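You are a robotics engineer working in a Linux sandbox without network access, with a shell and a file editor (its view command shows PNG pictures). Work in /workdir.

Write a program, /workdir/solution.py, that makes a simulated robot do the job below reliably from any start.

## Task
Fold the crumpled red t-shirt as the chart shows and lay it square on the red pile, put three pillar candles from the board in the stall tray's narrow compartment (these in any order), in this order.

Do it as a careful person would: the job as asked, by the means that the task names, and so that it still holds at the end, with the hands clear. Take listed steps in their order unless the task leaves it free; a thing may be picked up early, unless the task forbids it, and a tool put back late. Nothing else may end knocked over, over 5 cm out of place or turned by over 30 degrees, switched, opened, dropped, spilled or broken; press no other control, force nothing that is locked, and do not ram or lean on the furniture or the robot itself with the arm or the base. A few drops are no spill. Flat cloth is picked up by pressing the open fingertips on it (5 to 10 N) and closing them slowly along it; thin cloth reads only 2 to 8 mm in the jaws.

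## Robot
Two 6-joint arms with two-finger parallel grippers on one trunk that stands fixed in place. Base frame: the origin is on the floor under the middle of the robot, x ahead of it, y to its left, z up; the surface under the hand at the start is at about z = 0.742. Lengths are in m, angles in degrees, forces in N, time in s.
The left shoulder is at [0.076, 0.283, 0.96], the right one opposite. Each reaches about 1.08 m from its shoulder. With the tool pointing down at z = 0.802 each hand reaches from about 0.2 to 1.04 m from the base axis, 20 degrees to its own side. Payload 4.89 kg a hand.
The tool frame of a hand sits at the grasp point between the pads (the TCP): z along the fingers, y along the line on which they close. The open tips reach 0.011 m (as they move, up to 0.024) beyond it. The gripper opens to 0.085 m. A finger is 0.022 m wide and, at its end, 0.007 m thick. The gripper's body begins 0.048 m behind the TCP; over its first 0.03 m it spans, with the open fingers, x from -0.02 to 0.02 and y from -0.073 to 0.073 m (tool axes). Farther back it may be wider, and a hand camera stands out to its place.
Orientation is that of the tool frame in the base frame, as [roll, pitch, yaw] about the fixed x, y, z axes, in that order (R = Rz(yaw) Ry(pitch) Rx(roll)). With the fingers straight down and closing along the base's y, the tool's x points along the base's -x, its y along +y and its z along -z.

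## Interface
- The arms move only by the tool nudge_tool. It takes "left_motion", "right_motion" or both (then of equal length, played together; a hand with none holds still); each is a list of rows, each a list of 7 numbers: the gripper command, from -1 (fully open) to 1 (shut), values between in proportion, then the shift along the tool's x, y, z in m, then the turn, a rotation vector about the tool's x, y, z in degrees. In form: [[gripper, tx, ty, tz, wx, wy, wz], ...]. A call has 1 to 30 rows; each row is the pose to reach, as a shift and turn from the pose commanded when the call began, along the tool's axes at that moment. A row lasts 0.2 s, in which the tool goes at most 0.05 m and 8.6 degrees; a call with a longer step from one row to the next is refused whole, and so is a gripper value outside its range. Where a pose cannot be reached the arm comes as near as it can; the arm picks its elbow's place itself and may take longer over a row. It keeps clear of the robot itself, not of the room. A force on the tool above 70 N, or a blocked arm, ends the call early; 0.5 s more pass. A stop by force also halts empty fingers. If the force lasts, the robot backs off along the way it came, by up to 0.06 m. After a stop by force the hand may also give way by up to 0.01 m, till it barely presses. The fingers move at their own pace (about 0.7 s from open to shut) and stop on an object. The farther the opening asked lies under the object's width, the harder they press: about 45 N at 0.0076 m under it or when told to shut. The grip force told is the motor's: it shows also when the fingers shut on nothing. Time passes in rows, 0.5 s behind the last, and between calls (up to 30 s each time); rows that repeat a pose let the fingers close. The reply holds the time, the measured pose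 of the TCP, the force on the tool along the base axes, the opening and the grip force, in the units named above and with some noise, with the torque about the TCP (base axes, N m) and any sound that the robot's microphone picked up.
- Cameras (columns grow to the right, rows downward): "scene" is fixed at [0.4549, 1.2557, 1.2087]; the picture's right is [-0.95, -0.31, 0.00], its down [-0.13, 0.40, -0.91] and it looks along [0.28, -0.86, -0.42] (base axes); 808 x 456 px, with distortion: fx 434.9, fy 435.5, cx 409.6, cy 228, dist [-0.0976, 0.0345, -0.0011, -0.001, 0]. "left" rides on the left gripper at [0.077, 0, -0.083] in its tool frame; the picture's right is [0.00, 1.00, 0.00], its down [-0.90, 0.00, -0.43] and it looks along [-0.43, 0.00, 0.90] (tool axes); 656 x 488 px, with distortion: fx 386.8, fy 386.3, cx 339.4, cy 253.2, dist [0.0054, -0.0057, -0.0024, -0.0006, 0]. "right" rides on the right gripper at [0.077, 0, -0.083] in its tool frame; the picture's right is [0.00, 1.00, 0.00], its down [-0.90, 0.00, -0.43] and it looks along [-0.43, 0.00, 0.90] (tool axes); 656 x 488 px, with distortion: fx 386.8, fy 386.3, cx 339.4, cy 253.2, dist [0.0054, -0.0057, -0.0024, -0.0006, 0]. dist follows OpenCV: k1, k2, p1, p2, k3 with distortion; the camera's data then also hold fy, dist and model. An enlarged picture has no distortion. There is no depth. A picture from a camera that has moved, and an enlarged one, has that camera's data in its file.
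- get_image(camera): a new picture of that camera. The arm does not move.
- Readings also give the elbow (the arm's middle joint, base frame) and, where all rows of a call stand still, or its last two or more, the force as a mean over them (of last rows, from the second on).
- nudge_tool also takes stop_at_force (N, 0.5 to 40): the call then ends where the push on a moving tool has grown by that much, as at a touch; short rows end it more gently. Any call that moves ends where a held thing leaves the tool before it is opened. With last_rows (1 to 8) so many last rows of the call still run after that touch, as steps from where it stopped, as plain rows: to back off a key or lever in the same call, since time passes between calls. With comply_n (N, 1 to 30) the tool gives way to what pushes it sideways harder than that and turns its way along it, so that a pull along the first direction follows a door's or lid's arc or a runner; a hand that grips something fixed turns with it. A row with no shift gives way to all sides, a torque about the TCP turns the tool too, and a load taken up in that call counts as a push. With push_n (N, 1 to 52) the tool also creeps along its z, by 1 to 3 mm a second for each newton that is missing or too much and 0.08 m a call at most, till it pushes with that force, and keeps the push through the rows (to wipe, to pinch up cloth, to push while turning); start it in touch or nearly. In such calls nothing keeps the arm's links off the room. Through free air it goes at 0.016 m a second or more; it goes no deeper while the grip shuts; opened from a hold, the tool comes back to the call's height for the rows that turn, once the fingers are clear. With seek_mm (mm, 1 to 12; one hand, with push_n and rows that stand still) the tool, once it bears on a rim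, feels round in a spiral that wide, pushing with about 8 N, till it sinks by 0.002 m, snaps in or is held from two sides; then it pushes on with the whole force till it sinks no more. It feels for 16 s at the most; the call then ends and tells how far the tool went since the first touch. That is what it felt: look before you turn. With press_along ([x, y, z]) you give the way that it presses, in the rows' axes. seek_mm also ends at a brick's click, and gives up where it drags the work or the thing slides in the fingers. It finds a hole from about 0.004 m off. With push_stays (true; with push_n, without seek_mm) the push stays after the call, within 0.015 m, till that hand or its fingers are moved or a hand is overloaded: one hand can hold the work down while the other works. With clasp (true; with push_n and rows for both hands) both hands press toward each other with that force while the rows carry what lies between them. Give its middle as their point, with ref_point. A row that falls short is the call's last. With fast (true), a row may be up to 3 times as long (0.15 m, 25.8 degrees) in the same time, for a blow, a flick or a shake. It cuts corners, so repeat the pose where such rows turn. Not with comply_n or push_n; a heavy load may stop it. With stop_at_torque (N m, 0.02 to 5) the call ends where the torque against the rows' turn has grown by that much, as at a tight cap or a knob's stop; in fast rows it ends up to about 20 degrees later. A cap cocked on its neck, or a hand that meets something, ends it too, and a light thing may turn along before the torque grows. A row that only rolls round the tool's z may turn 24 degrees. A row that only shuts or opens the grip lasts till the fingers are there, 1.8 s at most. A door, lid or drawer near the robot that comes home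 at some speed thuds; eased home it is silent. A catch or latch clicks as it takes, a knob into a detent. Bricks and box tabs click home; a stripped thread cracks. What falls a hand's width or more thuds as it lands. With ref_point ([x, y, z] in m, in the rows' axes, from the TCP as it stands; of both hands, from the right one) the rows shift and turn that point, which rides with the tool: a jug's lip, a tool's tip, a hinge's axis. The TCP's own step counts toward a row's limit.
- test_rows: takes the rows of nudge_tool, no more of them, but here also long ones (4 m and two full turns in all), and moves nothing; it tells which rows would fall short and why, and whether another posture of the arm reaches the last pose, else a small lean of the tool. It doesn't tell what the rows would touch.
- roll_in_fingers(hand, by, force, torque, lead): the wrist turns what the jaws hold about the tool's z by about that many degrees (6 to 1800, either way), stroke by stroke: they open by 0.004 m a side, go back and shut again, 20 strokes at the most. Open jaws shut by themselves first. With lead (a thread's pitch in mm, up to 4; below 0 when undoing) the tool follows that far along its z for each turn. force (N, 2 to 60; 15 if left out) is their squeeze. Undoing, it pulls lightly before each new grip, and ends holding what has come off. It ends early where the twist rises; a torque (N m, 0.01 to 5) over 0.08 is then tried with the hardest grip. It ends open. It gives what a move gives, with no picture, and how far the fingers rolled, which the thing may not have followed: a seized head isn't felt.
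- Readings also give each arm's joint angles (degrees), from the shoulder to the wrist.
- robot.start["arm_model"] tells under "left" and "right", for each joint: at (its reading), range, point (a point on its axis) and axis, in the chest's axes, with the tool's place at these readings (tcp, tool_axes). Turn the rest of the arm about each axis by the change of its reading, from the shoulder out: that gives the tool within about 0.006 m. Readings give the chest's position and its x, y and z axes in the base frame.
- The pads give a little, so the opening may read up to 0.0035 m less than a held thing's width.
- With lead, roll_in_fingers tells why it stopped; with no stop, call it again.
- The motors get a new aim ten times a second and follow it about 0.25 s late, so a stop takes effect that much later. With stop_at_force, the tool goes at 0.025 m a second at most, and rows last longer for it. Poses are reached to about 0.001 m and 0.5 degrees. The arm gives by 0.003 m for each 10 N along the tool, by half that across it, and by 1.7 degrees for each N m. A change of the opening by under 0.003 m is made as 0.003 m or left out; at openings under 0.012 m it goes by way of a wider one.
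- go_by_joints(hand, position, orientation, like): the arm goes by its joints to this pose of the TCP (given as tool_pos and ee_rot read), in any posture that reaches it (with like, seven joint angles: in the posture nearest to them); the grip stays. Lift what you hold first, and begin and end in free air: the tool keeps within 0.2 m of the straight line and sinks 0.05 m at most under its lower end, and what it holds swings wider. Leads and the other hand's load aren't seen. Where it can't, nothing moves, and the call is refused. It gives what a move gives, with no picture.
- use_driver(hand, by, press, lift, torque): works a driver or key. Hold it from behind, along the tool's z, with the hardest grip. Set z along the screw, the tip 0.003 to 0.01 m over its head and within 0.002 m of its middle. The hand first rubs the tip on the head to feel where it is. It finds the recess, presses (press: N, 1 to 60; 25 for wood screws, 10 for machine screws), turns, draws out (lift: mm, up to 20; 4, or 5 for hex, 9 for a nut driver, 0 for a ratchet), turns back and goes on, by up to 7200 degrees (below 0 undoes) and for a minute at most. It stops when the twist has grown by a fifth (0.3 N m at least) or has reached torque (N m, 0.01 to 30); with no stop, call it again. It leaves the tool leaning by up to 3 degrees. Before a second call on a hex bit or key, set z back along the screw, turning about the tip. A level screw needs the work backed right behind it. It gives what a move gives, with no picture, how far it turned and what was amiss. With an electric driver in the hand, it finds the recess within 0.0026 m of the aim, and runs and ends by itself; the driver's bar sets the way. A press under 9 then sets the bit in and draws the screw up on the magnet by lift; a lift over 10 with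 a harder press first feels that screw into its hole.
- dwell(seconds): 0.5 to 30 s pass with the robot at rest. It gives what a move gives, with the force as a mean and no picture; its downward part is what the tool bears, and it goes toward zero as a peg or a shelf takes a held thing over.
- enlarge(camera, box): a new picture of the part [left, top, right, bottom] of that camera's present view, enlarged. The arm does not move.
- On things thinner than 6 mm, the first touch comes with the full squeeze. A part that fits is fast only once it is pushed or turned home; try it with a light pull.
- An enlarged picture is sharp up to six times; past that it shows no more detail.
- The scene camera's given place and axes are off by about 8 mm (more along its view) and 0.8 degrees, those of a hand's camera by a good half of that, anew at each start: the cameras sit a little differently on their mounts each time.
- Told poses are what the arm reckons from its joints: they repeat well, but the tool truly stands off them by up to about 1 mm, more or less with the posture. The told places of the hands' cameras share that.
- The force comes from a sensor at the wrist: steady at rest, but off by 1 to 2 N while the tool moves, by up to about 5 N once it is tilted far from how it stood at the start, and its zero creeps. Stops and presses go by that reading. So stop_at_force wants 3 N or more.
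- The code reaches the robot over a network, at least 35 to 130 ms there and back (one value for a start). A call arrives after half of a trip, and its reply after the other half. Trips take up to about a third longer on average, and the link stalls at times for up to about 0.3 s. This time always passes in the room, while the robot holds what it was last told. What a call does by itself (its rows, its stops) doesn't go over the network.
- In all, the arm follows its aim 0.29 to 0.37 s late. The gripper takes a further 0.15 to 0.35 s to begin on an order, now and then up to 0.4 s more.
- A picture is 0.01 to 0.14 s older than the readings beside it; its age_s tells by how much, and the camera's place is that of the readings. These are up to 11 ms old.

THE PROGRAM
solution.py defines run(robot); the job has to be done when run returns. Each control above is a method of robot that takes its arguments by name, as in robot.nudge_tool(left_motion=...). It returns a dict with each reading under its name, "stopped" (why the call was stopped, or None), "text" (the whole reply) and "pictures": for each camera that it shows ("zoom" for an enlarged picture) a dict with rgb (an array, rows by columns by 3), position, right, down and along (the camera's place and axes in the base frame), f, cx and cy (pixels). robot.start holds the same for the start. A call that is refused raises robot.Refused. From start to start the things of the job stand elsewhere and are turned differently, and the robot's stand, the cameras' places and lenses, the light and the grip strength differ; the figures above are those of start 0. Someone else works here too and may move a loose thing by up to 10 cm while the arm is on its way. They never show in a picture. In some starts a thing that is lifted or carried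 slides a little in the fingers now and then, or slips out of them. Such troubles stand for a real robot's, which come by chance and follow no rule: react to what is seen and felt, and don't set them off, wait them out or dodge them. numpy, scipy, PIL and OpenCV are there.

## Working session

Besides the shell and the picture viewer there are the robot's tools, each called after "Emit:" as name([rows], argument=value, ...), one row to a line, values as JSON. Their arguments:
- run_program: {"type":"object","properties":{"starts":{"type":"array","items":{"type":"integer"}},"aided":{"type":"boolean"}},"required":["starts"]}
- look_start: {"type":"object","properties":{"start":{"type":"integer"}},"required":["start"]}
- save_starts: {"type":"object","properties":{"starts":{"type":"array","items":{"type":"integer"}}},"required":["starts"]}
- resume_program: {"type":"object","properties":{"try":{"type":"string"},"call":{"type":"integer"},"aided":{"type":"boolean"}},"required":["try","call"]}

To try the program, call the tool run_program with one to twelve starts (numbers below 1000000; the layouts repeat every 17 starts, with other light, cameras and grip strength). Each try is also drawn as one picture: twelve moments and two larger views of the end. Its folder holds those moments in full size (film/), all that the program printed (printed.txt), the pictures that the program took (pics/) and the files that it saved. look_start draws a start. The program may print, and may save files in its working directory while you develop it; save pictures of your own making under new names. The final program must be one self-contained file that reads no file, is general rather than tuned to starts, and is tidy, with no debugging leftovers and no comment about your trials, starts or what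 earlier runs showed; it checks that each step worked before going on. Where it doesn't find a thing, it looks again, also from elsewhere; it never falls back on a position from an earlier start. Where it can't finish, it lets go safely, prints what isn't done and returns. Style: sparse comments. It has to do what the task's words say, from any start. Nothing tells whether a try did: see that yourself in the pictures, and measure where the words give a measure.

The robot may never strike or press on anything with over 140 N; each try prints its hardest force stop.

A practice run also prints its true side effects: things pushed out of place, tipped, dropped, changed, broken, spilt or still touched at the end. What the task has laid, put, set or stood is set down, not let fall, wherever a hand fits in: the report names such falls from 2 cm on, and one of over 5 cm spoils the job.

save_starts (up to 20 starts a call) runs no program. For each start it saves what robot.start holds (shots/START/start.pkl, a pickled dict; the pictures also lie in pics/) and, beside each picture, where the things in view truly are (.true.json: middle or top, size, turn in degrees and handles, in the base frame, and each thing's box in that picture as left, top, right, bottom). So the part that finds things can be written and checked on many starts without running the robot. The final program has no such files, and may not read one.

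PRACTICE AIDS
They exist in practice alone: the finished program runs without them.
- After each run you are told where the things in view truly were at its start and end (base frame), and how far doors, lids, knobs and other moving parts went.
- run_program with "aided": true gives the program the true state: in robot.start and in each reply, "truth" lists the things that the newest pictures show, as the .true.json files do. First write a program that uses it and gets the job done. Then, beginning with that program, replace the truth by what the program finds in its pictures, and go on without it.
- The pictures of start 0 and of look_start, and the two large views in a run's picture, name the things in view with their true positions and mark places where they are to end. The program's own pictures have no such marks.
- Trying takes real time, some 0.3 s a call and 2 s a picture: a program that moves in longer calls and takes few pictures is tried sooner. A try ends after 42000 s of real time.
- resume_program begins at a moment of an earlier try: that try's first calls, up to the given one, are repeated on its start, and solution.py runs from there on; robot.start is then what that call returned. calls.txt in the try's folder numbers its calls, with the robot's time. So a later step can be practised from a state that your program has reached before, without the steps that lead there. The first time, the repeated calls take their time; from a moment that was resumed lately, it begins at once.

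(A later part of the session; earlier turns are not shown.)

```bash
cd /workdir && cat src/50_layout.py src/60_routes.py src/70_worker.py
```

```text
# ---------------------------------------------------------------- where to work

Layout = namedtuple('Layout', 'cost flat side drags')
Handover = namedtuple('Handover', 'cost tray rest')
TABLE_BOUNDS = [(0.3, 1.1), (-0.7, 0.7), (-60, 60)]
SLIDE_BOUNDS = [(-0.4, 0.4), (-0.5, 0.5), (-50, 50)]
DRAG_BOUNDS = [(0, 0.16), (0, 0.16)]
# The pile stays, is slid nearer, or is slid nearer once the packet has been made aside.
HANDOVERS = [(0, []), (3, SLIDE_BOUNDS), (14, SLIDE_BOUNDS + TABLE_BOUNDS)]


def cheapest(cost, bounds, count=200):
    """Differential evolution; the cost function rates a whole population at once."""
    rng = np.random.default_rng(0)
    low, high = np.reshape(bounds, (-1, 2)).T
    x = rng.uniform(low, high, (count, len(low)))
    costs = cost(x.T[..., None]) + np.zeros(count)
    for _ in range(20 * len(low)):
        leaders = x[rng.choice(np.argsort(costs)[:count // 4], count)]
        step = leaders - x + rng.permutation(x) - rng.permutation(x)
        trial = np.clip(x + rng.uniform(0.4, 0.9, (count, 1)) * step, (x + low) / 2, (x + high) / 2)
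        trial_costs = cost(trial.T[..., None])
        better = trial_costs < costs
        x[better], costs[better] = trial[better], trial_costs[better]
    return costs.min(), x[costs.argmin()]


def place_from(x):
    return Place(np.stack(x[:2], -1), x[2])


def excess(amount, scale):
    return (np.maximum(amount, 0).max(-1) / scale) ** 2


def reach_cost(hand, xy, lean_line=None):
    """Leaning adds reach; a pinching hand can lean along one line only."""
    offset = xy - ARM_BASE[hand][:2]
    gain = 1.25 if lean_line is None else abs(dot(unit(offset), toward(lean_line)))
    distance = length(offset)
    return (excess(distance - 0.915 - 0.095 * gain, 0.007) + excess(distance - 0.88, 0.13)
            + excess(0.39 - distance, 0.01) + excess(0.29 - xy[..., 0], 0.01))


def pair_cost(place, ahead, half_span, lean_line=None):
    return sum(reach_cost(h, place.point(ahead, SIDE[h] * half_span), lean_line) for h in HANDS)


def crowding(gaps, least=0.008):
    return excess(least - gaps, 0.007) + excess(least + 0.03 - gaps, 0.05)


def knocking(bench, xy, least=0.02):
    gaps = bench.off_tall(xy)
    return crowding(gaps, least) + excess(least - 0.012 - gaps, 0.001)


def after_tuck(shirt, side, drags):
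    """Where the shirt lies once its two grips have been drawn outward by so much more."""
    turn = side * (drags[0] - drags[1]) / np.subtract(*TUCK_GRIPS)
    middle = np.mean(TUCK_GRIPS)
    return shirt.shifted(middle, side * (TUCK_DRAG + sum(drags) / 2), np.degrees(turn)).shifted(-middle)


def strip_box(shirt):
    return Box(shirt.shifted(HEM / 2), -HEM / 2, FOLDED)


def flat_cost(bench, shirt):
    body, sleeves = shirt.point(*patch(HEM, -0.02, BODY)), shirt.point(*mirrored(SLEEVE).T)
    return (crowding(bench.clear(body), 0.0) + knocking(bench, body)
            + crowding(bench.off_tall(sleeves)) + excess(-bench.clear(sleeves), 0.05)
            + excess(-bench.inside(body), 0.07) + pair_cost(shirt, [-0.5, SHOULDER[0]], SHOULDER[1]))


def tuck_cost(bench, shirt, side, drags):
    after = after_tuck(shirt, side, drags)
    line = side * FOLD_LINE
    reach = [sum(reach_cost(hand, shirt.point([ahead], line), shirt.heading)
                 + 0.5 * reach_cost(hand, shirt.point([ahead], line - 0.17 * side))
                 + 0.5 * reach_cost(hand, after.point([ahead], line))
                 for hand, ahead in zip(hands, TUCK_GRIPS)) for hands in (HANDS, HANDS[::-1])]
    return (np.minimum(*reach) + crowding(bench.clear(after.point(*patch(HEM, 0, FOLDED + 0.02))))
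            + excess(0.02 - bench.inside(shirt.point(TUCK_GRIPS, line)), 0.018)
            + excess(-bench.inside(after.point([HEM], line)), 0.05)
            + excess(sum(drags), 0.2) + excess(abs(drags[0] - drags[1]), 0.07))


def handover_places(bench, x):
    return (bench.stall.tray.shifted(*x[:3]) if len(x) else None), (place_from(x[3:]) if len(x) > 3 else None)


def carried_along(place, before, after):
    return after.shifted(*before.local(place.xy), place.heading - before.heading)


def handover_cost(bench, cloth, grip, x):
    """Of taking the cloth in this box, so far ahead of its middle, to the pile."""
    def carry(box, ahead, goal):
        return (pair_cost(box.place, [ahead], WAIST_GRIP, box.place.heading + 90)
                + pair_cost(goal, [-PACKET, PACKET], WAIST_GRIP))

    tray, rest = handover_places(bench, x)
    home, pile = bench.stall.tray, bench.stall.pile.place
    if tray is None:
        return carry(cloth, grip, pile)
    cost = excess(np.hypot(*x[:2]), 0.3) + excess(abs(x[2]), 30)
    if rest is not None:
        packet = rest.point(*patch(-PACKET - 0.02, PACKET + 0.01, FOLDED + 0.005))
        cost = cost + carry(cloth, grip, rest) + crowding(np.minimum(bench.clear(packet), bench.inside(packet)))
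        cloth, grip = Box(rest, PACKET + 0.005, FOLDED + 0.005), 0.02 - PACKET
    for share in (0.6, 1):
        place = home.shifted(*share * x[:3])
        border = place.point(*patch(-TRAY_HALF[0], *TRAY_HALF))
        cost = (cost + crowding(np.minimum(bench.off_things(border), outside(cloth, border)), 0.015)
                + excess(0.11 - bench.inside(place.point([0])), 0.01) + excess(-bench.inside(border), 0.07))
    return cost + carry(cloth, grip, carried_along(pile, home, tray))


def plan_handover(bench, cloth, grip, ways=HANDOVERS):
    plans = []
    for bother, bounds in ways:
        if all(plan.cost > bother for plan in plans):
            cost, x = cheapest(lambda x: handover_cost(bench, cloth, grip, x), bounds)
            plans.append(Handover(cost + bother, *handover_places(bench, x)))
    return min(plans, key=lambda plan: plan.cost)


def plan_layout(bench, shirt=None, orders=((1, -1), (-1, 1))):
    """Where to spread the shirt, unless it lies already, and how to tuck it so that all grips are in reach."""
    def cost(x, order):
        place = place_from(x)
        total = 0 if shirt else flat_cost(bench, place)
        for side, drags in zip(order, (x[3:5], x[5:7])):
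            total = total + tuck_cost(bench, place, side, drags)
            place = after_tuck(place, side, drags)
        return total + handover_cost(bench, strip_box(place), 0, x[7:])

    plans = []
    spots = [(value, value) for value in (*shirt.xy, shirt.heading)] if shirt else TABLE_BOUNDS
    for (bother, bounds), order in itertools.product(HANDOVERS, orders):
        if all(plan.cost > bother for plan in plans):
            total, x = cheapest(lambda x: cost(x, order), spots + 2 * DRAG_BOUNDS + bounds)
            plans.append(Layout(total + bother, place_from(x), order[0], x[3:5]))
    return min(plans, key=lambda plan: plan.cost)


# The way of the hand that trails the shirt: ahead of where its far end comes to lie, and height.
TRAIL = [(-0.18, 0.68), (-0.18, 0.59), (0.28, 0.35)]
# To draw the hanging shirt onto the table, collar first: the cloth's slack, ahead and height of the hand
# at the sleeve, and of the hand at the hem from there.
DRAW = [(0.016, 0.06, 0.24, 0, 0.36), (0.016, 0.05, 0.14, 0, 0.36), (0.018, -0.11, 0.025, 0, 0.36),
        (0.04, -0.11, 0.02, -0.33, 0.02), (0.04, -0.11, 0.16, -0.33, 0.02)]
SLEEVE_GRIP = 0.22
DRAWN = np.concatenate([polyline((0.04, left), (-0.29 + 0.83 * left, left)) for left in np.linspace(-0.15, 0.15, 7)]
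                       + [polyline((-0.04, 0.16), (-0.08, 0.23)), polyline((-0.02, -0.2), (-0.45, -0.2)),
                          polyline((-0.08, -0.22), (-0.36, -0.22))])
HIGH_REACH = 0.92


def height_cost(bench, hand, xy):
    return excess(distance_from(hand, xy) - HIGH_REACH, 0.01) + excess(0.05 - bench.off_shelves(xy), 0.01)


def plan_lift(bench, hand, start):
    def cost(x):
        xy = np.stack(x, -1)
        return height_cost(bench, hand, xy) + excess(length(xy - start), 0.05)

    return cheapest(cost, TABLE_BOUNDS[:2])[1]


def plan_trail(bench, holder, slant=0):
    """The far end falls to the side to which the held corner is slanted."""
    def cost(x):
        place = place_from(x)
        end = place.shifted(0, 0.4 * aside).point(*patch(-0.06, 0.1, 0.1))
        lane = place.shifted(0, 0.2 * aside).point(*patch(-0.19, 0.2, 0.07))
        first, last = place.point([TRAIL[0][0]]), place.point([TRAIL[-1][0]])
        return (0.3 * crowding(np.minimum(bench.clear(end), bench.inside(end) - 0.03))
                + knocking(bench, lane, 0.05) + excess(0.03 - bench.clear(lane), 0.04)
                + excess(0.05 - bench.inside(lane), 0.1) + excess(abs(place.heading - sideways), 50)
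                + reach_cost(OTHER[holder], place.point([-0.05, 0.03], [0, aside])) + reach_cost(holder, last)
                + height_cost(bench, holder, first)
                + excess(0.3 - length(first - PARK[OTHER[holder]].tip[:2]), 0.02))

    sideways, aside = 90 * SIDE[holder], 0.12 * np.sign(slant)
    total, x = cheapest(cost, TABLE_BOUNDS[:2] + [(sideways - 80, sideways + 80)])
    return total, place_from(x)


def plan_draw(bench, holder):
    def cost(x):
        place = place_from(x)
        area, collar = place.point(*(DRAWN * (1, -side)).T), place.point(*patch(-0.12, 0.03, 0.17))
        return (pair_cost(place, [SHOULDER[0] + 0.03], SHOULDER[1]) + excess(abs(place.heading), 40)
                + reach_cost(OTHER[holder], place.point([DRAW[0][1]], -side * SLEEVE_GRIP))
                + reach_cost(holder, place.point([HEM + 0.02], side * BODY))
                + height_cost(bench, holder, place.point([DRAW[0][1]], side * SLEEVE_GRIP))
                + knocking(bench, area) + excess(-bench.clear(area), 0.04) + excess(0.01 - bench.clear(collar), 0.015)
                + excess(0.05 - bench.clear(place.point([-0.11, -0.05], -side * SLEEVE_GRIP)), 0.015)
                + excess(0.04 - bench.inside(place.point(-0.25, [-0.2, 0.2])), 0.02))

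    side = SIDE[holder]
    return place_from(cheapest(cost, TABLE_BOUNDS)[1])


def plan_relay(bench):
    """A free spot that both hands reach."""
    def cost(x):
        xy = np.stack(x, -1)
        return sum(reach_cost(h, xy) for h in HANDS) + crowding(np.minimum(bench.clear(xy), bench.inside(xy)), 0.06)

    return cheapest(cost, TABLE_BOUNDS[:2])[1]


# ---------------------------------------------------------------- how to get there

# Fingertips by hand, the yaw across which they close, and the lean wished for.
Station = namedtuple('Station', 'tips yaw lean pinch', defaults=((0, 0), False))
LEANS = np.array([lean for lean in itertools.product(range(-70, 71, 10), repeat=2) if np.hypot(*lean) < 73])
NO_PINCH = (abs(LEANS[:, 0]) > 30) | (LEANS[:, 1] != 0)
IMPOSSIBLE = 1e4


def smoothest(leans, rolls, costs, rigid):
    """The cheapest chain of leans, one for each point of a way; a rigid load keeps its lean."""
    total, origins = costs[0], []
    for i in range(1, len(costs)):
        change = (length(leans[i - 1][:, None] - leans[i]) / 20) ** 2
        if rigid:
            change = IMPOSSIBLE * (1 - np.eye(len(LEANS)))
        steps = total[:, None] + change + IMPOSSIBLE * (abs(rolls[i - 1][:, None] - rolls[i]) > 90)
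        origins.append(steps.argmin(0))
        total = steps.min(0) + costs[i]
    picks = [total.argmin()]
    for origin in reversed(origins):
        picks.insert(0, origin[picks[0]])
    return total.min(), (np.arange(len(picks)), np.array(picks))


def best_route(bench, choices, twists, held, rigid):
    """Legs of poses, one leg a station, for the best of these (penalty, stations)."""
    least, legs = 200, None
    for penalty, stations in sorted(choices, key=lambda choice: choice[0]):
        if penalty >= least:
            break
        hands = list(stations[0].tips)
        idle = [arm_shape(hand, held.get(hand, PARK[hand]))[0] for hand in HANDS if hand not in hands]
        ends = np.cumsum([0] + [1 + int(max(abs(b.yaw - a.yaw) / 30,
                                            *(length(b.tips[h] - a.tips[h]) / 0.15 for h in hands)))
                                for a, b in zip(stations, stations[1:])])
        shares = np.stack([np.interp(range(ends[-1] + 1), ends, row) for row in np.eye(len(ends))], 1)
        options = {hand: [] for hand in hands}
        for hand, flip, twist in itertools.product(hands, (0, 180), twists):
            yaws = shares @ [[s.yaw + flip + twist] for s in stations]
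            poses = Pose((shares @ [s.tips[hand] for s in stations])[:, None], tool(yaws, *LEANS.T))
            balls, margin = arm_shape(hand, poses)
            if margin.max(1).min() < 0:
                continue
            leans = Place(0, yaws).point(*LEANS.T) - (shares @ [s.lean for s in stations])[:, None]
            costs = ((length(leans) / 50) ** 2 + excess(0.002 - bench.headroom(balls)[..., 1:], 0.002)
                     + IMPOSSIBLE * (margin < 0) + (twist / 12) ** 2 / len(yaws))
            costs[ends[[s.pinch for s in stations]]] += IMPOSSIBLE * NO_PINCH + (LEANS[:, 0] / 15) ** 2
            if hand in held:
                costs[0] += 6 * (3 - (poses.R[0] * held[hand].R).sum((1, 2)))
            options[hand].append((costs.min(1).sum(), poses, balls, leans, costs))
        for choice in sorted(itertools.product(*options.values()), key=lambda c: sum(o[0] for o in c)):
            if penalty + sum(option[0] for option in choice) >= least:
                break
            for order in itertools.permutations(zip(hands, choice)):
                total, way, others = penalty, {}, idle
                for hand, (_, poses, balls, leans, costs) in order:
                    for gap in (arms_gap(balls, other) for other in others):
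                        costs = costs + IMPOSSIBLE * (gap < 0.012) + excess(0.05 - gap[..., None], 0.012)
                    cost, picks = smoothest(leans, posture(hand, poses)[..., 5], costs, rigid)
                    total, others = total + cost, [balls[picks][:, None]]
                    way[hand] = list(map(Pose, poses.tip[:, 0], poses.R[picks]))
                if total < least:
                    least, legs = total, [[{h: way[h][i + 1] for h in hands} for i in range(a, b)]
                                          for a, b in zip([-1, *ends], ends)]
    if legs is None:
        raise Setback('the arms found no way')
    return legs


def swing(start, goal, straight):
    """Poses between two, by the joints; the fingertips may keep to straight lines."""
    path = [dict(start) for _ in range(16)]
    for hand in goal:
        postures = np.linspace(posture(hand, start[hand]), posture(hand, goal[hand]), len(path))
        for poses, q, tip in zip(path, postures, np.linspace(start[hand].tip, goal[hand].tip, len(path))):
            poses[hand] = Pose(tip, pose_of(hand, q).R) if straight else pose_of(hand, q)
    return path[1:]


def slack(bench, path):
    """For each pose, how far the arms are from their limits, each other and all else."""
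    poses = {hand: Pose(*map(np.array, zip(*(stop[hand] for stop in path)))) for hand in HANDS}
    balls, gaps = map(list, zip(*(arm_shape(hand, poses[hand]) for hand in HANDS)))
    gaps.append(arms_gap(*balls) - 0.025)
    if bench:
        gaps += [bench.headroom(arm).min(-1) - 0.012 for arm in balls]
    return np.min(gaps, 0)


def free_way(bench, start, goal, tether=np.inf):
    def raised(poses, z):
        return {h: Pose(at_height(poses[h].tip, max(poses[h].tip[2], z)), poses[h].R) for h in goal}

    ends = slack(bench, [start, {**start, **goal}]).min()
    detours = [[]] + [[raised(start, z), raised(goal, z)] for z in (0.92, 1.1)]
    detours += [[raised(start, 0.92), {h: PARK[h] for h in goal}, raised(goal, 0.92)]]
    detours += [[{h: Pose(PARK[h].tip, poses[h].R) for h in goal}] for poses in (start, goal)]
    orders = [[goal]] + [[[hand], [OTHER[hand]]] for hand in HANDS if len(goal) == 2]
    ways = []
    for order, detour, straight in itertools.product(orders, detours, (True, False)):
        path = [start]
        for stop, hands in itertools.product(detour + [goal], order):
            path += swing(path[-1], {hand: stop[hand] for hand in hands}, straight)
        span = max(length(poses[LEFT].tip - poses[RIGHT].tip) for poses in path)
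        least = min(slack(bench, path).min() - min(ends, 0), tether - span)
        if least > -0.001:
            return path
        ways.append((least, path))
    least, path = max(ways, key=lambda way: way[0])
    if least < -0.012:
        raise Setback('the arms found no free way')
    return path


# ---------------------------------------------------------------- looking and reaching

CAMERA = np.array([0.077, 0, -0.083 - TIP])
TABLE_GUESS = 0.742


def sighting(target, distance, R, off_axis):
    """The pose that shows the target so many degrees off the fingers' direction."""
    cos, sin = toward(off_axis)
    return Pose(target - R @ (CAMERA + distance * np.array([-sin, 0, cos])), R)


class Worker:
    def __init__(self, robot):
        self.robot, self.arms = robot, Arms(robot)
        self.bench = self.home = None
        self.mounts, self.tints, self.holding = {}, {}, set()

    def alone(self, poses):
        """These poses, with an idle hand out of the way."""
        return {**{hand: PARK[hand] for hand in HANDS if hand not in self.holding}, **poses}

    def route(self, *choices, twists=(0, -15, 15, -30, 30), rigid=False):
        """Each choice is a list of stations, or a penalty and such a list."""
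        choices = [choice if isinstance(choice, tuple) else (0, choice) for choice in choices]
        return best_route(self.bench, choices, twists, self.arms.poses(self.holding), rigid)

    def travel(self, goal, opening=None, tether=np.inf):
        path = free_way(self.bench, self.arms.poses(), goal, tether)
        self.arms.move(list(goal), Step(path, opening, 0.22))

    def follow(self, *legs, speed=0.2):
        self.arms.move(list(legs[0][0]), *(Step(leg, speed=speed) for leg in legs))

    def grasp(self, down, opening, width):
        hand, = down[-1]
        self.holding.add(hand)
        self.follow(down, speed=0.1)
        self.arms.move([hand], Step(opening=opening))
        if abs(self.arms.width(hand) - width) > 0.004:
            raise Setback('the fingers missed their hold')

    def release(self, opening, *legs):
        hands, self.holding = list(self.holding), set()
        self.arms.move(hands, Step(opening=opening), *(Step(leg, speed=0.08) for leg in legs[:-1]), Step(legs[-1]))

    def picture(self, hand):
        return self.robot.get_image(camera=hand)['pictures'][hand]

    def look(self, hand):
        return View(self.picture(hand), self.mounts[hand], self.tints[hand])

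    def overlook(self, xy, distance, offsets, hand=None):
        """Views from above of points ahead and left of a spot, as seen from the arm's base."""
        hand = hand or nearer_hand(xy)
        place, views = Place(xy, outward(hand, xy)), []
        for offset in offsets:
            target = at_height(place.point(*offset), self.bench.z)
            goals = [self.alone({hand: sighting(target, distance, tool(place.heading, lean), 14)})
                     for lean in sorted(range(-44, 45, 3), key=lambda lean: abs(lean + 14))]
            slacks = slack(self.bench, [{**self.arms.poses(), **goal} for goal in goals])
            self.travel(goals[np.minimum(slacks, 0.005).argmax()], FULL_OPEN)
            views.append(self.look(hand))
        return views

    def survey(self):
        middle = np.mean([pose.tip[1] for pose in self.arms.poses().values()]) + 0.1
        lanes = {LEFT: 0.24 + 0.7 * middle, RIGHT: -0.22 + 0.5 * middle}
        shots = []
        for x, z, yaw, ahead, aside in [(0.42, 1.22, 0, -20, 0), (0.6, 1.25, 0, 5, 0),
                                        (0.66, 1.18, -75, 5, 15), (0.66, 1.18, 75, -5, -15)]:
            self.travel({h: Pose(np.array([x, lanes[h], z]), tool(yaw * SIDE[h], ahead, aside * SIDE[h]))
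                         for h in HANDS}, FULL_OPEN)
            shots += [(hand, self.picture(hand)) for hand in HANDS]
        self.mounts = fit_mounts(shots)
        self.tints = {hand: table_tint([p for h, p in shots if h == hand]) for hand in HANDS}
        views = [View(picture, self.mounts[hand], self.tints[hand]) for hand, picture in shots]
        self.bench = Bench(views, self.touch_table(ROOM.depth(bare_table(views, TABLE_GUESS))))
        self.see_candles(self.bench.board)

    def touch_table(self, room):
        merits = {h: np.minimum(room, 0.15) - 0.3 * abs(distance_from(h, ROOM.xy) - 0.65) for h in HANDS}
        hand = max(HANDS, key=lambda h: merits[h].max())
        xy = ROOM.xy.reshape(-1, 2)[merits[hand].argmax()]
        above = {hand: Pose(at_height(xy, TABLE_GUESS + 0.25), tool(outward(hand, xy)))}
        self.travel(self.alone(above), 0.015)
        self.follow([moved(above, -0.225 * UP)])
        if not self.arms.move([hand], Step([moved(above, -0.28 * UP)], speed=0.02), stop_at_force=5):
            raise Setback('the table was not felt')
        self.arms.move([hand], Step(rows=4), push_n=3)
        z = self.arms.pose(hand).tip[2]
        self.follow([above])
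        return z

    def see_candles(self, xy, view=None, around=0.22):
        """Renew what is known of the standing candles near a spot."""
        view = view or self.overlook(xy, 0.5, [(0, 0)])[0]
        grid, top = Grid(Place(xy, 0), around, around, 0.002), self.bench.z + BOARD_TOP + CANDLE_HEIGHT
        in_sight = grid.depth(view.shows(at_height(grid.xy, top)) & (length(grid.xy - xy) < around))
        seen = find_candles(view, grid, top)
        unseen = [candle for candle in self.bench.candles if grid.sample(in_sight, candle) < 0.03]
        self.bench.update(candles=distinct(seen + unseen))
        return seen

    def see_stall(self, beside=None):
        """Find the tray again. With no shirt beside it, the shirt covers the pile."""
        bench, (tray, pile) = self.bench, self.bench.stall
        grid = Grid(tray, 0.33, 0.29, 0.002)
        allowed = (bench.inside(grid.xy) > 0.005) | (bench.off_tray(grid.xy) < 0.005)
        if beside:
            allowed &= outside(beside, grid.xy) > 0.008
        for offset in [(0, 0), (-0.1, 0), (0.1, 0.06), (0.1, -0.06)]:
            views = self.overlook(tray.xy, 0.56, [offset])
            stall = find_stall(views, grid, bench.z, allowed)
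            if stall:
                covered = pile._replace(place=carried_along(pile.place, tray, stall.tray))
                bench.update(stall=stall if beside else Stall(stall.tray, covered))
                return views[0]
        raise Setback('the stall tray was not found')
```

```bash
cd /workdir && cat src/85_stacking.py src/90_candles.py; cat dev/debug.py
```

```text
# ---------------------------------------------------------------- onto the pile

# Ahead of the packet's middle, height and lean of the hands that lay it down and leave it.
LAYING = [(0.14, 0.3, 0), (0.14, 0.218, 0), (0.056, 0.193, 0), (-0.014, 0.128, 15), (-0.084, 0.053, 30),
          (-0.109, 0.018, 35), (-0.134, 0.038, 35), (-0.14, 0.13, 25)]


class Stacker(Folder):
    def slide_tray(self, goal, beside=None):
        def station(hand, place, height):
            return Station({hand: at_height(place.point(NEAR_RIM), self.bench.z + height)},
                           place.heading + 90, pinch=True)

        for _ in range(3):
            self.see_stall(beside)
            tray, pile = self.bench.stall
            if length(tray.xy - goal.xy) < 0.012 and abs(wrap(tray.heading - goal.heading)) < 4:
                return
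            above, down, slide, up = self.route(*([
                station(hand, *spot) for spot in ((tray, 0.07), (tray, 0.011), (goal, 0.011), (goal, 0.1))]
                for hand in HANDS), twists=[0], rigid=True)
            self.travel(self.alone(above[-1]), 0.04)
            self.grasp(down, 0, RIM_WIDTH)
            self.follow(slide, speed=0.1)
            self.bench.update(stall=Stall(goal, pile._replace(place=carried_along(pile.place, tray, goal))))
            self.release(0.035, up)
        raise Setback('the tray did not follow')

    def return_tray(self):
        if self.home:
            self.slide_tray(self.home)
            self.home = None

    def carry(self, start, goal, surface):
        """Lift the shirt at its waist, so that the hem hangs behind the collar, and lay it down collar first."""
        over = goal.shifted(LAYING[0][0])
        stations = [self.pair(start, 0, WAIST_GRIP, 0.07), self.pair(start, 0, WAIST_GRIP, 0.004, pinch=True)]
        stations += [self.pair(Place(xy, heading), 0, WAIST_GRIP, 0.35) for xy, heading
                     in zip(np.linspace(start.xy, over.xy, 3, False), np.linspace(start.heading, over.heading, 3, False))]
        stations += [self.pair(goal, ahead, WAIST_GRIP, surface + height, lean) for ahead, height, lean in LAYING]
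        above, down, lift, *lay, clear, up = self.route(stations, twists=(0, -15, 15))
        self.pinch(above, down, 0.046)
        self.follow(lift, speed=0.15)
        self.check_hold()
        self.follow(*lay[:3], speed=0.15)
        self.bench.shirt = goal.xy
        self.follow(*lay[3:], speed=0.05)
        self.release(0.02, clear, up)

    def see_packet(self, expected, print_offset, views, on_pile):
        """The folded shirt's place, told by its print."""
        cloth = Cloth(views, self.bench, on_pile)
        printed = cloth.print_place(expected.shifted(PACKET))
        if not printed:
            raise Setback('the print is not on top')
        packet = printed.shifted(*print_offset)
        out = outside(Box(packet, PACKET, FOLDED), cloth.outline)
        if on_pile:
            out = np.minimum(out, outside(self.bench.stall.pile, cloth.outline) - 0.01)
        if out.max() > 0.02:
            raise Setback('the folded shirt is not neat')
        return packet

    def stack(self, strip, printed):
        middle = strip.shifted(WAIST - LAYING[-3][0])
        print_offset = *printed.local(middle.xy), middle.heading - printed.heading
        box, waist = strip_box(strip), strip.shifted(WAIST)
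        self.see_stall(box)
        plan = plan_handover(self.bench, box, 0)
        if plan.rest:
            self.carry(waist, plan.rest, 0)
            packet = self.see_packet(plan.rest, print_offset, self.overlook(plan.rest.xy, 0.5, [(0, 0)]), False)
            box, waist = Box(packet, PACKET + 0.005, FOLDED + 0.005), packet.shifted(0.02 - PACKET)
            plan = plan_handover(self.bench, box, 0.02 - PACKET, HANDOVERS[:2])
        if plan.tray:
            self.home = self.home or self.bench.stall.tray
            self.attempt(lambda: self.slide_tray(plan.tray, box), 3)
        self.carry(waist, self.bench.stall.pile.place, PILE_TOP)
        self.attempt(lambda: self.square_up(print_offset), 2)

    def square_up(self, print_offset):
        self.pat(self.bench.stall.pile.place)
        for tolerance in (0.014, 0.016, 0.018):
            views = [self.see_stall()]
            pile = self.bench.stall.pile.place
            packet = self.see_packet(pile, print_offset, views, True)
            if length(packet.xy - pile.xy) + FOLDED * abs(np.radians(packet.heading - pile.heading)) < tolerance:
                return
            self.drag(packet, pile)
        raise Setback('the shirt is not square on the pile')

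    def pat(self, packet):
        above, *pats = self.route([self.pair(packet, ahead, 0.075, PILE_TOP + height)
                                   for ahead in (-0.075, 0, 0.07) for height in (0.07, 0.012, 0.07)], twists=[0])
        self.travel(above[-1], 0.05)
        for i in range(0, len(pats), 3):
            self.follow(*pats[i:i + 3], speed=0.08)

    def drag(self, start, goal):
        """Shift the folded shirt with the open fingertips resting on it."""
        top = self.bench.z + PILE_TOP
        above, down, drag, up = self.route(*([
            Station({hand: at_height(place.xy, top + z)}, place.heading + turn, pinch=True)
            for place, z in ((start, 0.035), (start, 0), (goal, 0), (goal, 0.08))]
            for hand in HANDS for turn in (0, 45, 90, 135)), twists=[0], rigid=True)
        hand, = above[-1]
        self.travel(self.alone(above[-1]), 0.078)
        self.arms.move([hand], Step([moved(down[-1], -0.02 * UP)], speed=0.02), stop_at_force=3)
        self.arms.move([hand], Step(rows=4), push_n=2.5)
        sunk = (self.arms.pose(hand).tip[2] - top) * UP
        self.arms.move([hand], Step([moved(drag[-1], sunk)], speed=0.02, rows=3), push_n=2.5)
        self.follow(up)

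    def take_off_pile(self):
        pile = self.bench.stall.pile.place
        above, down = self.route(*([
            Station({hand: at_height(pile.point(0.04), self.bench.z + PILE_TOP + z)}, pile.heading + 90, pinch=True)
            for z in (0.09, 0.01)] for hand in HANDS), twists=range(-60, 91, 30))
        self.pinch(above, down, 0.03, feel=True)
        self.lay_aside(*self.holding)
        self.let_go()

    def place_shirt(self):
        on_pile = self.bench.off_tray(self.bench.shirt) < 0
        self.return_tray()
        if on_pile:
            self.take_off_pile()
        self.stack(*self.fold_sides())

    def let_go(self):
        """Set down what is held, open the hands and raise them."""
        arms, bench = self.arms, self.bench
        for hand in sorted(self.holding, key=arms.grips):
            with contextlib.suppress(Setback, self.robot.Refused):
                height = arms.pose(hand).tip[2] - bench.z
                if arms.grips(hand) and arms.opening[hand]:
                    arms.move([hand], Step([moved(arms.poses([hand]), -height * UP)]), stop_at_force=5)
                elif arms.grips(hand) and len(self.holding) == 1 and height > 0.1:
                    self.lay_aside(hand)
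            self.holding.remove(hand)
            with contextlib.suppress(Setback, self.robot.Refused):
                rise = max(bench.z + 0.16 - arms.pose(hand).tip[2], 0) * UP
                arms.move([hand], Step(opening=min(arms.width(hand) + 0.025, FULL_OPEN)),
                          Step([moved(arms.poses([hand]), rise)]))

    def attempt(self, step, tries):
        for left in reversed(range(tries)):
            try:
                return step()
            except (Setback, self.robot.Refused):
                self.let_go()
                if not left:
                    raise


# ---------------------------------------------------------------- candles

SLOTS = np.array([-0.074, 0, 0.074])
CANDLE_GRIP = 0.055  # over its foot


class Job(Stacker):
    def stocked(self, xy):
        return outside(Box(self.bench.stall.tray.shifted(COMPARTMENT), 0.015, 0.1), xy) < 0

    def grip_yaws(self, xy):
        """Penalties and yaws with which the fingers keep off the other candles."""
        yaws = np.arange(0, 180, 22.5)
        fingers = Place(xy, yaws[:, None]).point(0, np.array([-0.055, -0.035, 0.035, 0.055]))
        gaps = nearest(fingers, self.bench.candles) - CANDLE_RADIUS
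        return [(penalty, yaw) for penalty, yaw in zip(excess(0.05 - gaps, 0.01), yaws) if penalty < 8]

    def candle_route(self, xy, goal):
        def stations(hand, pick, put):
            swept = pick + outward(hand, goal) - outward(hand, xy)
            put = swept + wrap(put - swept, 180)
            return [Station({hand: at_height(spot, self.bench.z + CANDLE_GRIP - TIP + z)}, yaw, pinch=True)
                    for spot, z, yaw in ((xy, 0.11, pick), (xy, BOARD_TOP, pick), (xy, over, pick), (goal, over, put),
                                         (goal, 0.035, put), (goal, 0, put), (goal, 0.09, put))]

        lane = Place(xy, bearing(goal - xy)).point(*patch(0, length(goal - xy), 0.03, 0.01))
        over = self.bench.highest(lane) + 0.02
        legs = self.route(*((a + b, stations(hand, pick, put))
                            for hand in HANDS if distance_from(hand, [xy, goal]).max() < 1.03
                            for a, pick in self.grip_yaws(xy) for b, put in self.grip_yaws(goal)),
                          twists=[0], rigid=True)
        # The candle is held at the TCP, not at the fingertips.
        return [[{hand: Pose(tip + TIP * (R[:, 2] + UP), R) for hand, (tip, R) in poses.items()} for poses in leg]
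                for leg in legs]

    def move_candle(self, xy, goal):
        bench, others = self.bench, [other for other in self.bench.candles if other is not xy]
        bench.update(candles=others)
        try:
            legs = self.candle_route(xy, goal)
        except Setback:
            goal = plan_relay(bench)
            legs = self.candle_route(xy, goal)
        finally:
            bench.update(candles=others + [xy])
        above, down, lift, over, lower, put, up = legs
        hand, = above[-1]
        self.travel(self.alone(above[-1]), FULL_OPEN)
        shift = min((seen - xy for seen in self.see_candles(xy, self.look(hand), 0.06)), key=length, default=None)
        if shift is None or length(shift) > 0.015:
            raise Setback('the candle is not where it was')
        down, lift = ([moved(poses, at_height(shift, 0)) for poses in leg] for leg in (above + down, lift))
        self.grasp(down, 2 * CANDLE_RADIUS - 0.005, 2 * CANDLE_RADIUS)
        bench.update(candles=others + [goal])
        self.follow(lift, over)
        self.set_down(hand, lower, put)
        self.release(0.062, up)

    def set_down(self, hand, lower, put):
        """A high touch means a rim, unless it is as high to both sides: then the candle has slid."""
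        for across in (0, -0.008, 0.008, 0):
            shift = at_height(across * toward(self.bench.stall.tray.heading), 0)
            self.follow([moved(lower[-1], shift)], speed=0.12)
            if not self.arms.move([hand], Step([moved(put[-1], shift - 0.015 * UP)], speed=0.015), stop_at_force=4):
                raise Setback('the candle did not touch down')
            if self.arms.pose(hand).tip[2] < put[-1][hand].tip[2] + TRAY_RIM / 2:
                return

    def loose_candle(self):
        """Look where candles were last, then all about the board and from there to the tray."""
        bench = self.bench
        compartment = bench.stall.tray.point(COMPARTMENT)
        known = sorted((xy for xy in bench.candles if not self.stocked(xy)), key=lambda xy: length(xy - compartment))
        for spot in [*known, *np.linspace(bench.board, compartment, 4), *bench.board + 0.15 * toward([0, 120, 240])]:
            loose = [xy for xy in self.see_candles(spot) if not self.stocked(xy)]
            if loose:
                return min(loose, key=lambda xy: length(xy - compartment))
        raise Setback('no more candles were found')

    def stock_candles(self):
        bench = self.bench
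        for _ in range(3 * len(SLOTS)):
            self.see_stall()
            self.see_candles(bench.stall.tray.point(COMPARTMENT))
            if sum(map(self.stocked, bench.candles)) >= len(SLOTS):
                return
            xy = self.loose_candle()
            free = [slot for slot in bench.stall.tray.point(COMPARTMENT, SLOTS)
                    if nearest(slot, [other for other in bench.candles if other is not xy]) > 0.055]
            if not free:
                raise Setback('the compartment has no free place')
            self.move_candle(xy, max(free, key=lambda slot: length(slot - bench.board)))
        raise Setback('the candles did not stay in the compartment')


def run(robot):
    job = Job(robot)
    steps = [('finding the things', job.survey, 2), ('folding the shirt onto the pile', job.place_shirt, 8),
             ('putting the tray back', job.return_tray, 3), ('putting the candles in the tray', job.stock_candles, 8)]
    for i, (_, step, tries) in enumerate(steps):
        try:
            job.attempt(step, tries)
        except (Setback, robot.Refused) as trouble:
            print(f"Not done: {', '.join(name for name, *_ in steps[i:])} ({trouble}).")
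            return
    print('The shirt lies folded on the pile and three candles stand in the narrow compartment.')


import sys, os, pickle, time
np.set_printoptions(precision=3, suppress=True, linewidth=200)
class Spy:
    """logs calls and saves pictures"""
    def __init__(s, robot):
        sys.stdout = open('log.txt', 'w', buffering=1)
        s.r, s.Refused, s.start, s.n, s.t0, s.truth = robot, robot.Refused, robot.start, 0, time.time(), {}
        if 'left_tool_pos' not in s.start: s.start = robot.dwell(seconds=.5)
        s.last = s.start; s.calls = 0
        s.k = int(os.getcwd().split('start')[-1])
        global SPY; SPY = s
    def where(s):
        f = sys._getframe(2); out = []
        while f and f.f_code.co_name != 'run':
            if f.f_code.co_name[0] != '<': out.append(f.f_code.co_name)
            f = f.f_back
        return [o for o in out[::-1] if o not in ('move', 'picture', 'look', 'attempt', 'traced')]
    def save(s, tag, **d):
        s.n += 1; pickle.dump(dict(d, tag=tag), open(f'p{s.n:03d}.pkl', 'wb')); return s.n
    def __getattr__(s, name):
        def call(**kw):
            s.calls += 1; r = getattr(s.r, name)(**kw); w = s.where()
            if name in ('get_image', 'enlarge'):
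                p = next(iter(r['pictures'].values()))
                n = s.save('/'.join(w[-2:]), **p, truth=r.get('truth'), cam=kw['camera'], reading={k: v for k, v in s.last.items() if k[:4] in ('left', 'righ')})
                t = [t for t in r.get('truth') or [] if t['name'] == 'red t-shirt']
                for x in r.get('truth') or []: s.truth[x['name']] = x
                print('pic', n, kw['camera'], '/'.join(w), t and {k: t[0].get(k) for k in ('own_corners', 'neck', 'top_z')})
            elif name == 'test_rows':
                if 'short' in r['text']: print('TEST', '/'.join(w), r['text'][:400])
            else:
                s.last = r
                print(f"  [{'/'.join(w[-3:])}] t={r['time']} real={time.time()-s.t0:.0f}", *[f"{h[0]}: p={r[h+'_tool_pos']} F={r.get(h+'_mean force', r[h+'_ft_force'])} w={r[h+'_gripper_width']}" for h in HANDS if h + '_motion' in kw],
                      *[l[:150] for l in r['text'].split('\n') if not l.startswith(('time', 'left_', 'right_', 'chest', 'left joints', 'right joints'))])
            return r
        return call
def film(tag, box=None):
    r = SPY.r.enlarge(camera='scene', box=list(box)) if box else SPY.r.get_image(camera='scene')
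    print('film', SPY.save(tag, **next(iter(r['pictures'].values())), truth=r.get('truth'), cam='scene'), tag)
def shot(tag, xyz, r=.22):
    global SCENE
    if 'SCENE' not in globals(): SCENE = View(SPY.r.get_image(camera='scene')['pictures']['scene'])
    u, v = SCENE.project(np.array(xyz)); d = min(220, 435 * r / length(xyz - SCENE.eye)); u, v = np.clip(u, d, 807 - d), np.clip(v, d, 455 - d)
    film(tag, [int(u - d), int(v - d), int(u + d), int(v + d)])
_route = best_route
def best_route(*a, **k):
    legs = _route(*a, **k)
    print('  route', *[f"{h[0]}: yaw {bearing(legs[0][-1][h].R[:,1])-90:.0f} leans {[int(np.degrees(np.arccos(min(1,-l[-1][h].R[2,2])))+.5) for l in legs]}" for h in legs[0][0]])
    return legs
_Cloth = Cloth.__init__
def _cloth(s, views, bench, *a, **k):
    _Cloth(s, views, bench, *a, **k)
    g = Grid(Place(s.middle, 0), .33, .33, .0012); pts = at_height(g.xy, bench.z + .005 + PILE_TOP * any(a)); im = np.zeros(g.shape + (3,), np.uint8)
    for v in views[::-1]:
        m = v.shows(pts); im[m] = cv2.remap(v.rgb, v.project(pts).astype(np.float32), None, 1)[m]
    c = s.collar(); print('  collar', round(s.misfit, 1), c)
    for P, col, r in [(s.outline[::4], (0, 0, 255), 1)] + ([(c.grips, (0, 255, 0), 3)] if c and c.grips is not None else []):
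        for q in g.index(P).T: cv2.circle(im, (int(q[1]), int(q[0])), r, col, -1)
    SPY.save('ortho', rgb=im[::-1, ::-1].copy())
Cloth.__init__ = _cloth
_flat=Cloth.flat
def flat(s,near,tucked=(),untidy=()):
    p=_flat(s,near,tucked,untidy); q=p or near; m=abs(s.misses(q,silhouette(tucked,untidy))); a,l=q.local(s.outline)
    print('flat',p and (p.xy,round(p.heading)),tucked,untidy,'q80 %.3f max %.3f'%(np.quantile(m,.8),m.max()),'off',np.array(near.local(q.xy)),'%.1f'%(q.heading-near.heading),'ext',np.array([a.max(),a.min(),l.max(),l.min()]),[int(s.neat(q,k,k in tucked)) for k in (1,-1)])
    pp=s.print_place(q)
    if pp: print('  print',np.array(q.local(pp.xy)),'%.1f'%(pp.heading-q.heading),len(s.printed))
    return p
Cloth.flat=flat
_collar=Cloth.collar
def collar(s,e=None):
    c=_collar(s,e)
    if e: print('  expected collar',round(s.misfit,1),c and np.array(e.local(c.place.xy)),c and round(c.place.heading-e.heading))
    return c
Cloth.collar=collar
_see_packet=Stacker.see_packet
def see_packet(s,expected,off,views,on_pile):
    shot('packet',at_height(expected.xy,s.bench.z+.05),.18)
    c=Cloth.__new__(Cloth); _Cloth(c,views,s.bench,on_pile); p=c.print_place(expected.shifted(PACKET))
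    if p:
        p=p.shifted(*off); a,l=p.local(c.outline); print('packet',np.array(expected.local(p.xy)),'%.1f'%(p.heading-expected.heading),'ext',np.array([a.max(),a.min(),l.max(),l.min()]))
    t,q=SPY.truth.get('red t-shirt'),SPY.truth.get('folded red t-shirt')
    if t and q: print('packet true',[(round(1000*a),round(1000*b)) for k in ('corners','own_corners') for a,b in zip(*expected.local(np.array(t[k])))],'high %d'%(1000*(t['top_z']-(q['foot_top_z'][1] if on_pile else s.bench.z))))
    return _see_packet(s,expected,off,views,on_pile)
Stacker.see_packet=see_packet
def _plain(x):
    if isinstance(x, tuple) and hasattr(x, '_fields'): return ('@', type(x).__name__, [_plain(v) for v in x])
    if isinstance(x, dict): return {k: _plain(v) for k, v in x.items()}
    return x
def _rich(x):
    if isinstance(x, tuple) and len(x) == 3 and isinstance(x[0], str) and x[0] == '@': return globals()[x[1]](*map(_rich, x[2]))
    if isinstance(x, dict): return {k: _rich(v) for k, v in x.items()}
    return x
def keep(job, name="state", **more):
    pickle.dump(_plain(dict(bench=job.bench.__dict__, mounts=job.mounts, tints=job.tints, **more)), open(name + '.pkl', 'wb'))
def restore(job, path):
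    d = _rich(pickle.load(open(path, 'rb'))); job.bench = Bench.__new__(Bench); job.bench.__dict__ = d['bench']; job.mounts, job.tints = d['mounts'], d['tints']; return d
import traceback
_run = run
_let_go = Stacker.let_go
def let_go(s):
    e = sys.exc_info()
    if e[1]: print('NOTE', e[1], [x.name for x in traceback.extract_tb(e[2])][1:], 't=%s' % SPY.last['time'])
    LIMIT[0] -= 1
    if LIMIT[0] < 0: raise RuntimeError('too many setbacks')
    _let_go(s)
Stacker.let_go = let_go
LIMIT = [99]
def _trace(cls, name):
    old = getattr(cls, name)
    def traced(s, *a, **k):
        print('STEP', name, 'call', SPY.calls, 't=%s' % SPY.last['time'], *[x for x in a if isinstance(x, (Place, str, int, float))])
        keep(s, 'state%d' % SPY.calls, home=s.home, args={i: x for i, x in enumerate(a) if not isinstance(x, Cloth)})
        COUNT[name] = COUNT.get(name, 99) - 1
        if COUNT[name] < 0: raise RuntimeError('enough ' + name)
        return old(s, *a, **k)
    setattr(cls, name, traced)
COUNT = {}
for _n in 'unfurl draw lay_out tuck stack carry square_up drag slide_tray stock_candles'.split(): _trace(Job, _n)
def run(robot):
    try: main(Spy(robot))
    except Exception: print('CRASH', traceback.format_exc())
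```

```bash
cd /workdir && cat /tmp/t3.py; cat dev/benches.py; ls runs | tail -40; ls dev
```

```text
exec(open('/workdir/dev/fake.py').read())
import traceback
PL=pickle.load(open('/tmp/plans2.pkl','rb'))
for k in map(int,sys.argv[1:] or B):
    b=bench(k); f=Job(Fake()); f.bench=b; f.look=lambda h:None; f.robot.w=.006; t0=time.time()
    L,L2,s,H=PL[k]; print(k,'%.1f %.1f %.1f'%(L.cost,L2.cost,H.cost),s.xy.round(2),round(s.heading),H.tray and (H.tray.xy.round(2),round(H.tray.heading)),H.rest and (H.rest.xy.round(2),round(H.rest.heading)))
    f.see_stall=lambda beside=None: f.overlook(b.stall.tray.xy,.56,[(0,0)]); f.see_packet=lambda e,*a: e
    try:
        assert f.lay_out(Collar(L.flat,L.flat.point(-.06,[.14,-.14]),mirrored(np.array([SHOULDER]))),L.flat)
        f.overlook(b.shirt,.6,[(-.14,0),(.12,0)]); q=f.tuck(L.flat,L.side,L.drags,True); f.overlook(b.shirt,.6,[(-.14,0),(.12,0)]); f.tuck(q,L2.side,L2.drags,False)
        f.stack(s,s.shifted(-.16)); p=b.stall.pile.place; f.drag(p.shifted(.01,.01,3),p); f.return_tray()
    except (Setback,AssertionError) as e: print('   FAIL',e,[(x.name,x.lineno) for x in traceback.extract_tb(e.__traceback__)])
exec(open('/workdir/dev/load.py').read())
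M=pickle.load(open('/tmp/mounts.pkl','rb')); ims=[]; B={}
for run in runs('036','037'):
    P=pics(run); T=truth(P); zt=T['pillar candle'][0]['foot_top_z'][0]-.009
    tint={h:table_tint([p for p in P if p['cam']==h]) for h in HANDS}
    V=[View(p,M[run][p['cam']],tint[p['cam']]) for p in P]
    b=Bench(V,zt); B[int(run.split('start')[-1])]=b.__dict__
    c=T.get("stall tray's narrow compartment")[0]; tr=Place(np.array(c['top'][:2]),c['yaw']+90)
    print(run[-8:],(1000*np.array(tr.local(b.stall.tray.point(COMPARTMENT)))).round(1),'%.1f'%wrap(b.stall.tray.heading-tr.heading),np.array(b.stall.tray.local(b.stall.pile.place.xy)),np.array(b.stall.pile[1:]),flush=True)
pickle.dump(B,open('/tmp/benches.pkl','wb'))
046_start39
046_start48
047_start39
047_start48
048_start102
048_start104
048_start109
048_start110
048_start111
048_start114
048_start116
048_start118
049_start104
049_start105
050_start105
050_start121
051_start3
052_start3
053_start105
054_start105
055_start120
055_start123
055_start126
055_start128
056_start128
057_start128
058_start128
059_start136
059_start137
059_start141
059_start144
060_start137
061_start137
062_start153
062_start154
062_start158
062_start161
063_start154
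064_start154
065_start154
__pycache__
base.py
benches.py
build.sh
cloths.py
corners.py
debug.py
draws.py
ed.py
fake.py
fitarm.py
fitarm2.py
fitarm3.py
geo.py
height.py
layouts.py
load.py
log.sh
packets.py
pairs.pkl
pairs1.pkl
pick.py
plans.py
scans.py
sheet.py
sum.sh
top.py
trails.py
trays.py
truth.py
```

```bash
cd /workdir && cat dev/sheet.py dev/sum.sh dev/log.sh dev/pick.py; cat /tmp/carry.py
```

```text
import sys,glob,pickle,cv2,numpy as np,os,re
# sheet.py RUNPREFIX cols width [ids or tag regex]
runs=sorted(glob.glob(f'/workdir/runs/{sys.argv[1]}' + ('' if '_' in sys.argv[1] else '_*')),key=lambda r:int(r.split('start')[-1]))
cols=int(sys.argv[2]); W=int(sys.argv[3]); H=int(W*float(os.environ.get("ASP",.66)))
sel=sys.argv[4:]
ims=[]
for run in runs:
  fs=sorted(glob.glob(run+'/p[0-9]*.pkl'))
  for j,f in enumerate(fs):
    p=pickle.load(open(f,'rb')); n=int(os.path.basename(f)[1:4])
    if sel and not any((int(s) in (n,j-len(fs))) if re.fullmatch(r'-?\d+',s) else re.search(s,p.get('tag','')) for s in sel): continue
    im=p['rgb'][:,:,::-1]
    if im.shape[1]==808 and 'CROP' in os.environ:
        x0,y0,x1,y1=map(int,os.environ['CROP'].split(',')); im=im[y0:y1,x0:x1]
    if 'box' in p:
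        im=im.copy(); x0,x1,y0,y1=p['box']; r=(x1-x0)/im.shape[0]
        for x in np.arange(np.ceil(x0*10)/10,x1,.1):
            cv2.putText(im,'%.1f'%x,(2,int((x1-x)/r)),0,.5,(255,255,0),1)
            for y in np.arange(np.ceil(y0*10)/10,y1,.1):
                cv2.drawMarker(im,(int((y1-y)/r),int((x1-x)/r)),(255,255,0),0,7)
                cv2.putText(im,'%.1f'%y,(int((y1-y)/r)-10,im.shape[0]-4),0,.5,(255,255,0),1)
    k=min(W/im.shape[1],H/im.shape[0]); im=cv2.resize(im,None,fx=k,fy=k,interpolation=cv2.INTER_AREA)[:H,:W]
    c=np.zeros((H,W,3),np.uint8); c[:im.shape[0],:im.shape[1]]=im
    cv2.putText(c,run.split('start')[-1]+':'+str(n)+' '+p.get('tag',''),(5,16),0,.5,(0,255,255),1,cv2.LINE_AA); ims.append(c)
while len(ims)%cols: ims.append(c*0)
cv2.imwrite('/tmp/a.png',np.vstack([np.hstack(ims[j:j+cols]) for j in range(0,len(ims),cols)]))
#!/bin/bash
cd /workdir; for d in $(ls -d runs/$1* | sort -V); do echo "== $d  $(grep -oE 't=[0-9.]+ real=[0-9]+' $d/log.txt | tail -1)"; grep -E "${2:-collar .* Collar|^flat|  print|Error:|NOTE|STEP|Not done|shirt lies}" $d/log.txt | sed -E 's/np.float64//g; s/array//g; s/([0-9]\.[0-9]{3})[0-9]+/\1/g' | cut -c1-${W:-170}; done
#!/bin/bash
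# log.sh RUN from_t to_t
python3 - "$@" <<'P'
import sys,re,glob
r=glob.glob('/workdir/runs/'+sys.argv[1].replace(':','_start'))[0]; a,b=map(float,sys.argv[2:4]); t=0
for l in open(r+'/log.txt'):
    m=re.search(r't=([\d.]+)',l)
    if m: t=float(m[1])
    if a<=t<=b and not l.startswith('pic') and (len(sys.argv)<5 or re.search(sys.argv[4],l)):
        l=re.sub(r' real=\d+|np.float64|array|,','',l); l=re.sub(r'(?<!w=)(\d\.\d{3})\d+',r'\1',l); print(re.sub(' +',' ',l).strip()[:250])
P
import sys,pickle,cv2,numpy as np,glob
# pick.py cols width run:start:n ...
cols,W=int(sys.argv[1]),int(sys.argv[2]); ims=[]
for a in sys.argv[3:]:
    r,s,ns=a.split(':')
    for n in ns.split(','):
        im=pickle.load(open(f'/workdir/runs/{int(r):03d}_start{s}/p{int(n):03d}.pkl','rb'))['rgb'][:,:,::-1]
        im=im[::-1,::-1] if 'side' in pickle.load(open(f'/workdir/runs/{int(r):03d}_start{s}/p{int(n):03d}.pkl','rb'))['tag'] else im
        k=W/max(im.shape); im=cv2.resize(im,None,fx=k,fy=k,interpolation=cv2.INTER_AREA if k<1 else cv2.INTER_CUBIC)[:W,:W]
        c=np.zeros((W,W,3),np.uint8); c[:im.shape[0],:im.shape[1]]=im; cv2.putText(c,f'{s}:{n}',(5,16),0,.5,(0,255,255),1,cv2.LINE_AA); ims.append(c)
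while len(ims)%cols: ims.append(c*0)
a=np.vstack([np.hstack(ims[j:j+cols]) for j in range(0,len(ims),cols)]); cv2.imwrite('/tmp/a.png',a[a.any((1,2))])
def measure(self,tag,pile=None):
    pile=pile or self.bench.stall.pile.place; z=self.bench.z
    shot(tag,at_height(pile.xy,z+.05),.16)
    T={t['name']:t for t in SPY.r.get_image(camera='scene')['truth']}; t=T['red t-shirt']
    print('M',tag,[(round(1000*a),round(1000*b)) for k in ('corners','own_corners') for a,b in zip(*pile.local(np.array(t[k])))],'z',[round(1000*(c[2]-z-PILE_TOP)) for c in t['own_corners']],'high %d'%(1000*(t['top_z']-z-PILE_TOP)),'mid %d'%(1000*(t['centre'][2]-z-PILE_TOP)))
def carry(self, start, goal, surface, G=.057, LAY=LAYING, op=.046, sp=.12, film=False):
    over = goal.shifted(LAY[0][0])
    stations = [self.pair(start, 0, G, 0.07), self.pair(start, 0, G, 0.004, pinch=True)]
    stations += [self.pair(Place(xy, heading), 0, G, 0.35) for xy, heading in zip(np.linspace(start.xy, over.xy, 3, False), np.linspace(start.heading, over.heading, 3, False))]
    stations += [self.pair(goal, ahead, G, surface + height, lean) for ahead, height, lean in LAY]
    above, down, lift, *lay, clear, up = self.route(stations, twists=(0, -15, 15))
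    self.pinch(above, down, op); z=self.bench.z
    self.follow(lift, speed=0.15)
    self.follow(*lay[:3], speed=0.15)
    if film:
        for i,l in enumerate(lay[3:]):
            measure(self,'lay%d'%i); self.follow(l,speed=sp)
    else: self.follow(*lay[3:], speed=sp)
    self.release(0.02, clear, up)
def pats(self,pile,spots,op=.04,low=.014):
    st=[self.pair(pile,a,half,PILE_TOP+h) for a,half in spots for h in (.07,low,.07)]
    legs=self.route(st,twists=[0])
    self.travel(self.alone(legs[0][-1]),op)
    for i in range(len(spots)):
        self.follow(*legs[3*i:3*i+2],speed=.08); self.follow(legs[3*i+2],speed=.1); measure(self,'pat%d'%i)
def side_pat(self, pile, inner=.098):
    st=[self.pair(pile,.055,half,PILE_TOP+h) for half,h in ((.15,.06),(.15,0),(.12,0),(inner,.003),(.13,.003),(.13,.1))]
    above,down,*push,up=self.route(st,twists=[0])
    self.travel(self.alone(above[-1]),.05); self.follow(down); self.follow(*push[:2],speed=.04)
    self.follow(push[2],up,speed=.1)
def begin(robot,path):
    j=Job(robot); d=restore(j,'/workdir/runs/'+path+'.pkl'); return j,list(d['args'].values())
def side_view(j,hand,xyz,yaw,lean=68,d=.3,tag='side'):
    j.travel(j.alone({hand:sighting(np.array(xyz),d,tool(yaw,lean),8)}),FULL_OPEN); j.picture(hand)
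def side_views(j,pile):
    p=at_height(pile.xy,j.bench.z+.06)
    for hand,turn in ((RIGHT,70),):
        try: side_view(j,hand,p,pile.heading+turn)
        except Setback as e: print('no side view',e)
def scan(j,pile,tag):
    n=SPY.n; j.travel(j.alone({}))if 0 else 0
    for a in (-.06,.06):
        j.travel({h:sighting(at_height(pile.xy,j.bench.z+.06),.42,tool(pile.heading-SIDE[h]*60,14,SIDE[h]*a*150),14) for h in HANDS},FULL_OPEN)
        for h in HANDS: j.picture(h)
    print('SCAN',tag,n+1,SPY.n); measure(j,tag,pile)
def dress(j,pile,strokes,op=.06,sp=.06):
    legs=j.route([j.pair(pile,a,half,PILE_TOP+h) for a,way in strokes for half,h in way],twists=[0])
    j.travel(legs[0][-1],op); j.follow(*legs[1:],speed=sp)
SIDEPAT=(.065,[(.15,.05),(.15,-.012),(.128,-.006),(.12,.002),(.098,.003),(.12,.012),(.12,.05)])
def TOP(a,half=.08,low=.008): return (a,[(half,.05),(half,low),(half,low),(half,.05)])
def OUT(a): return (a,[(.057,.05),(.057,.011),(.1,.006),(.1,.05)])
```

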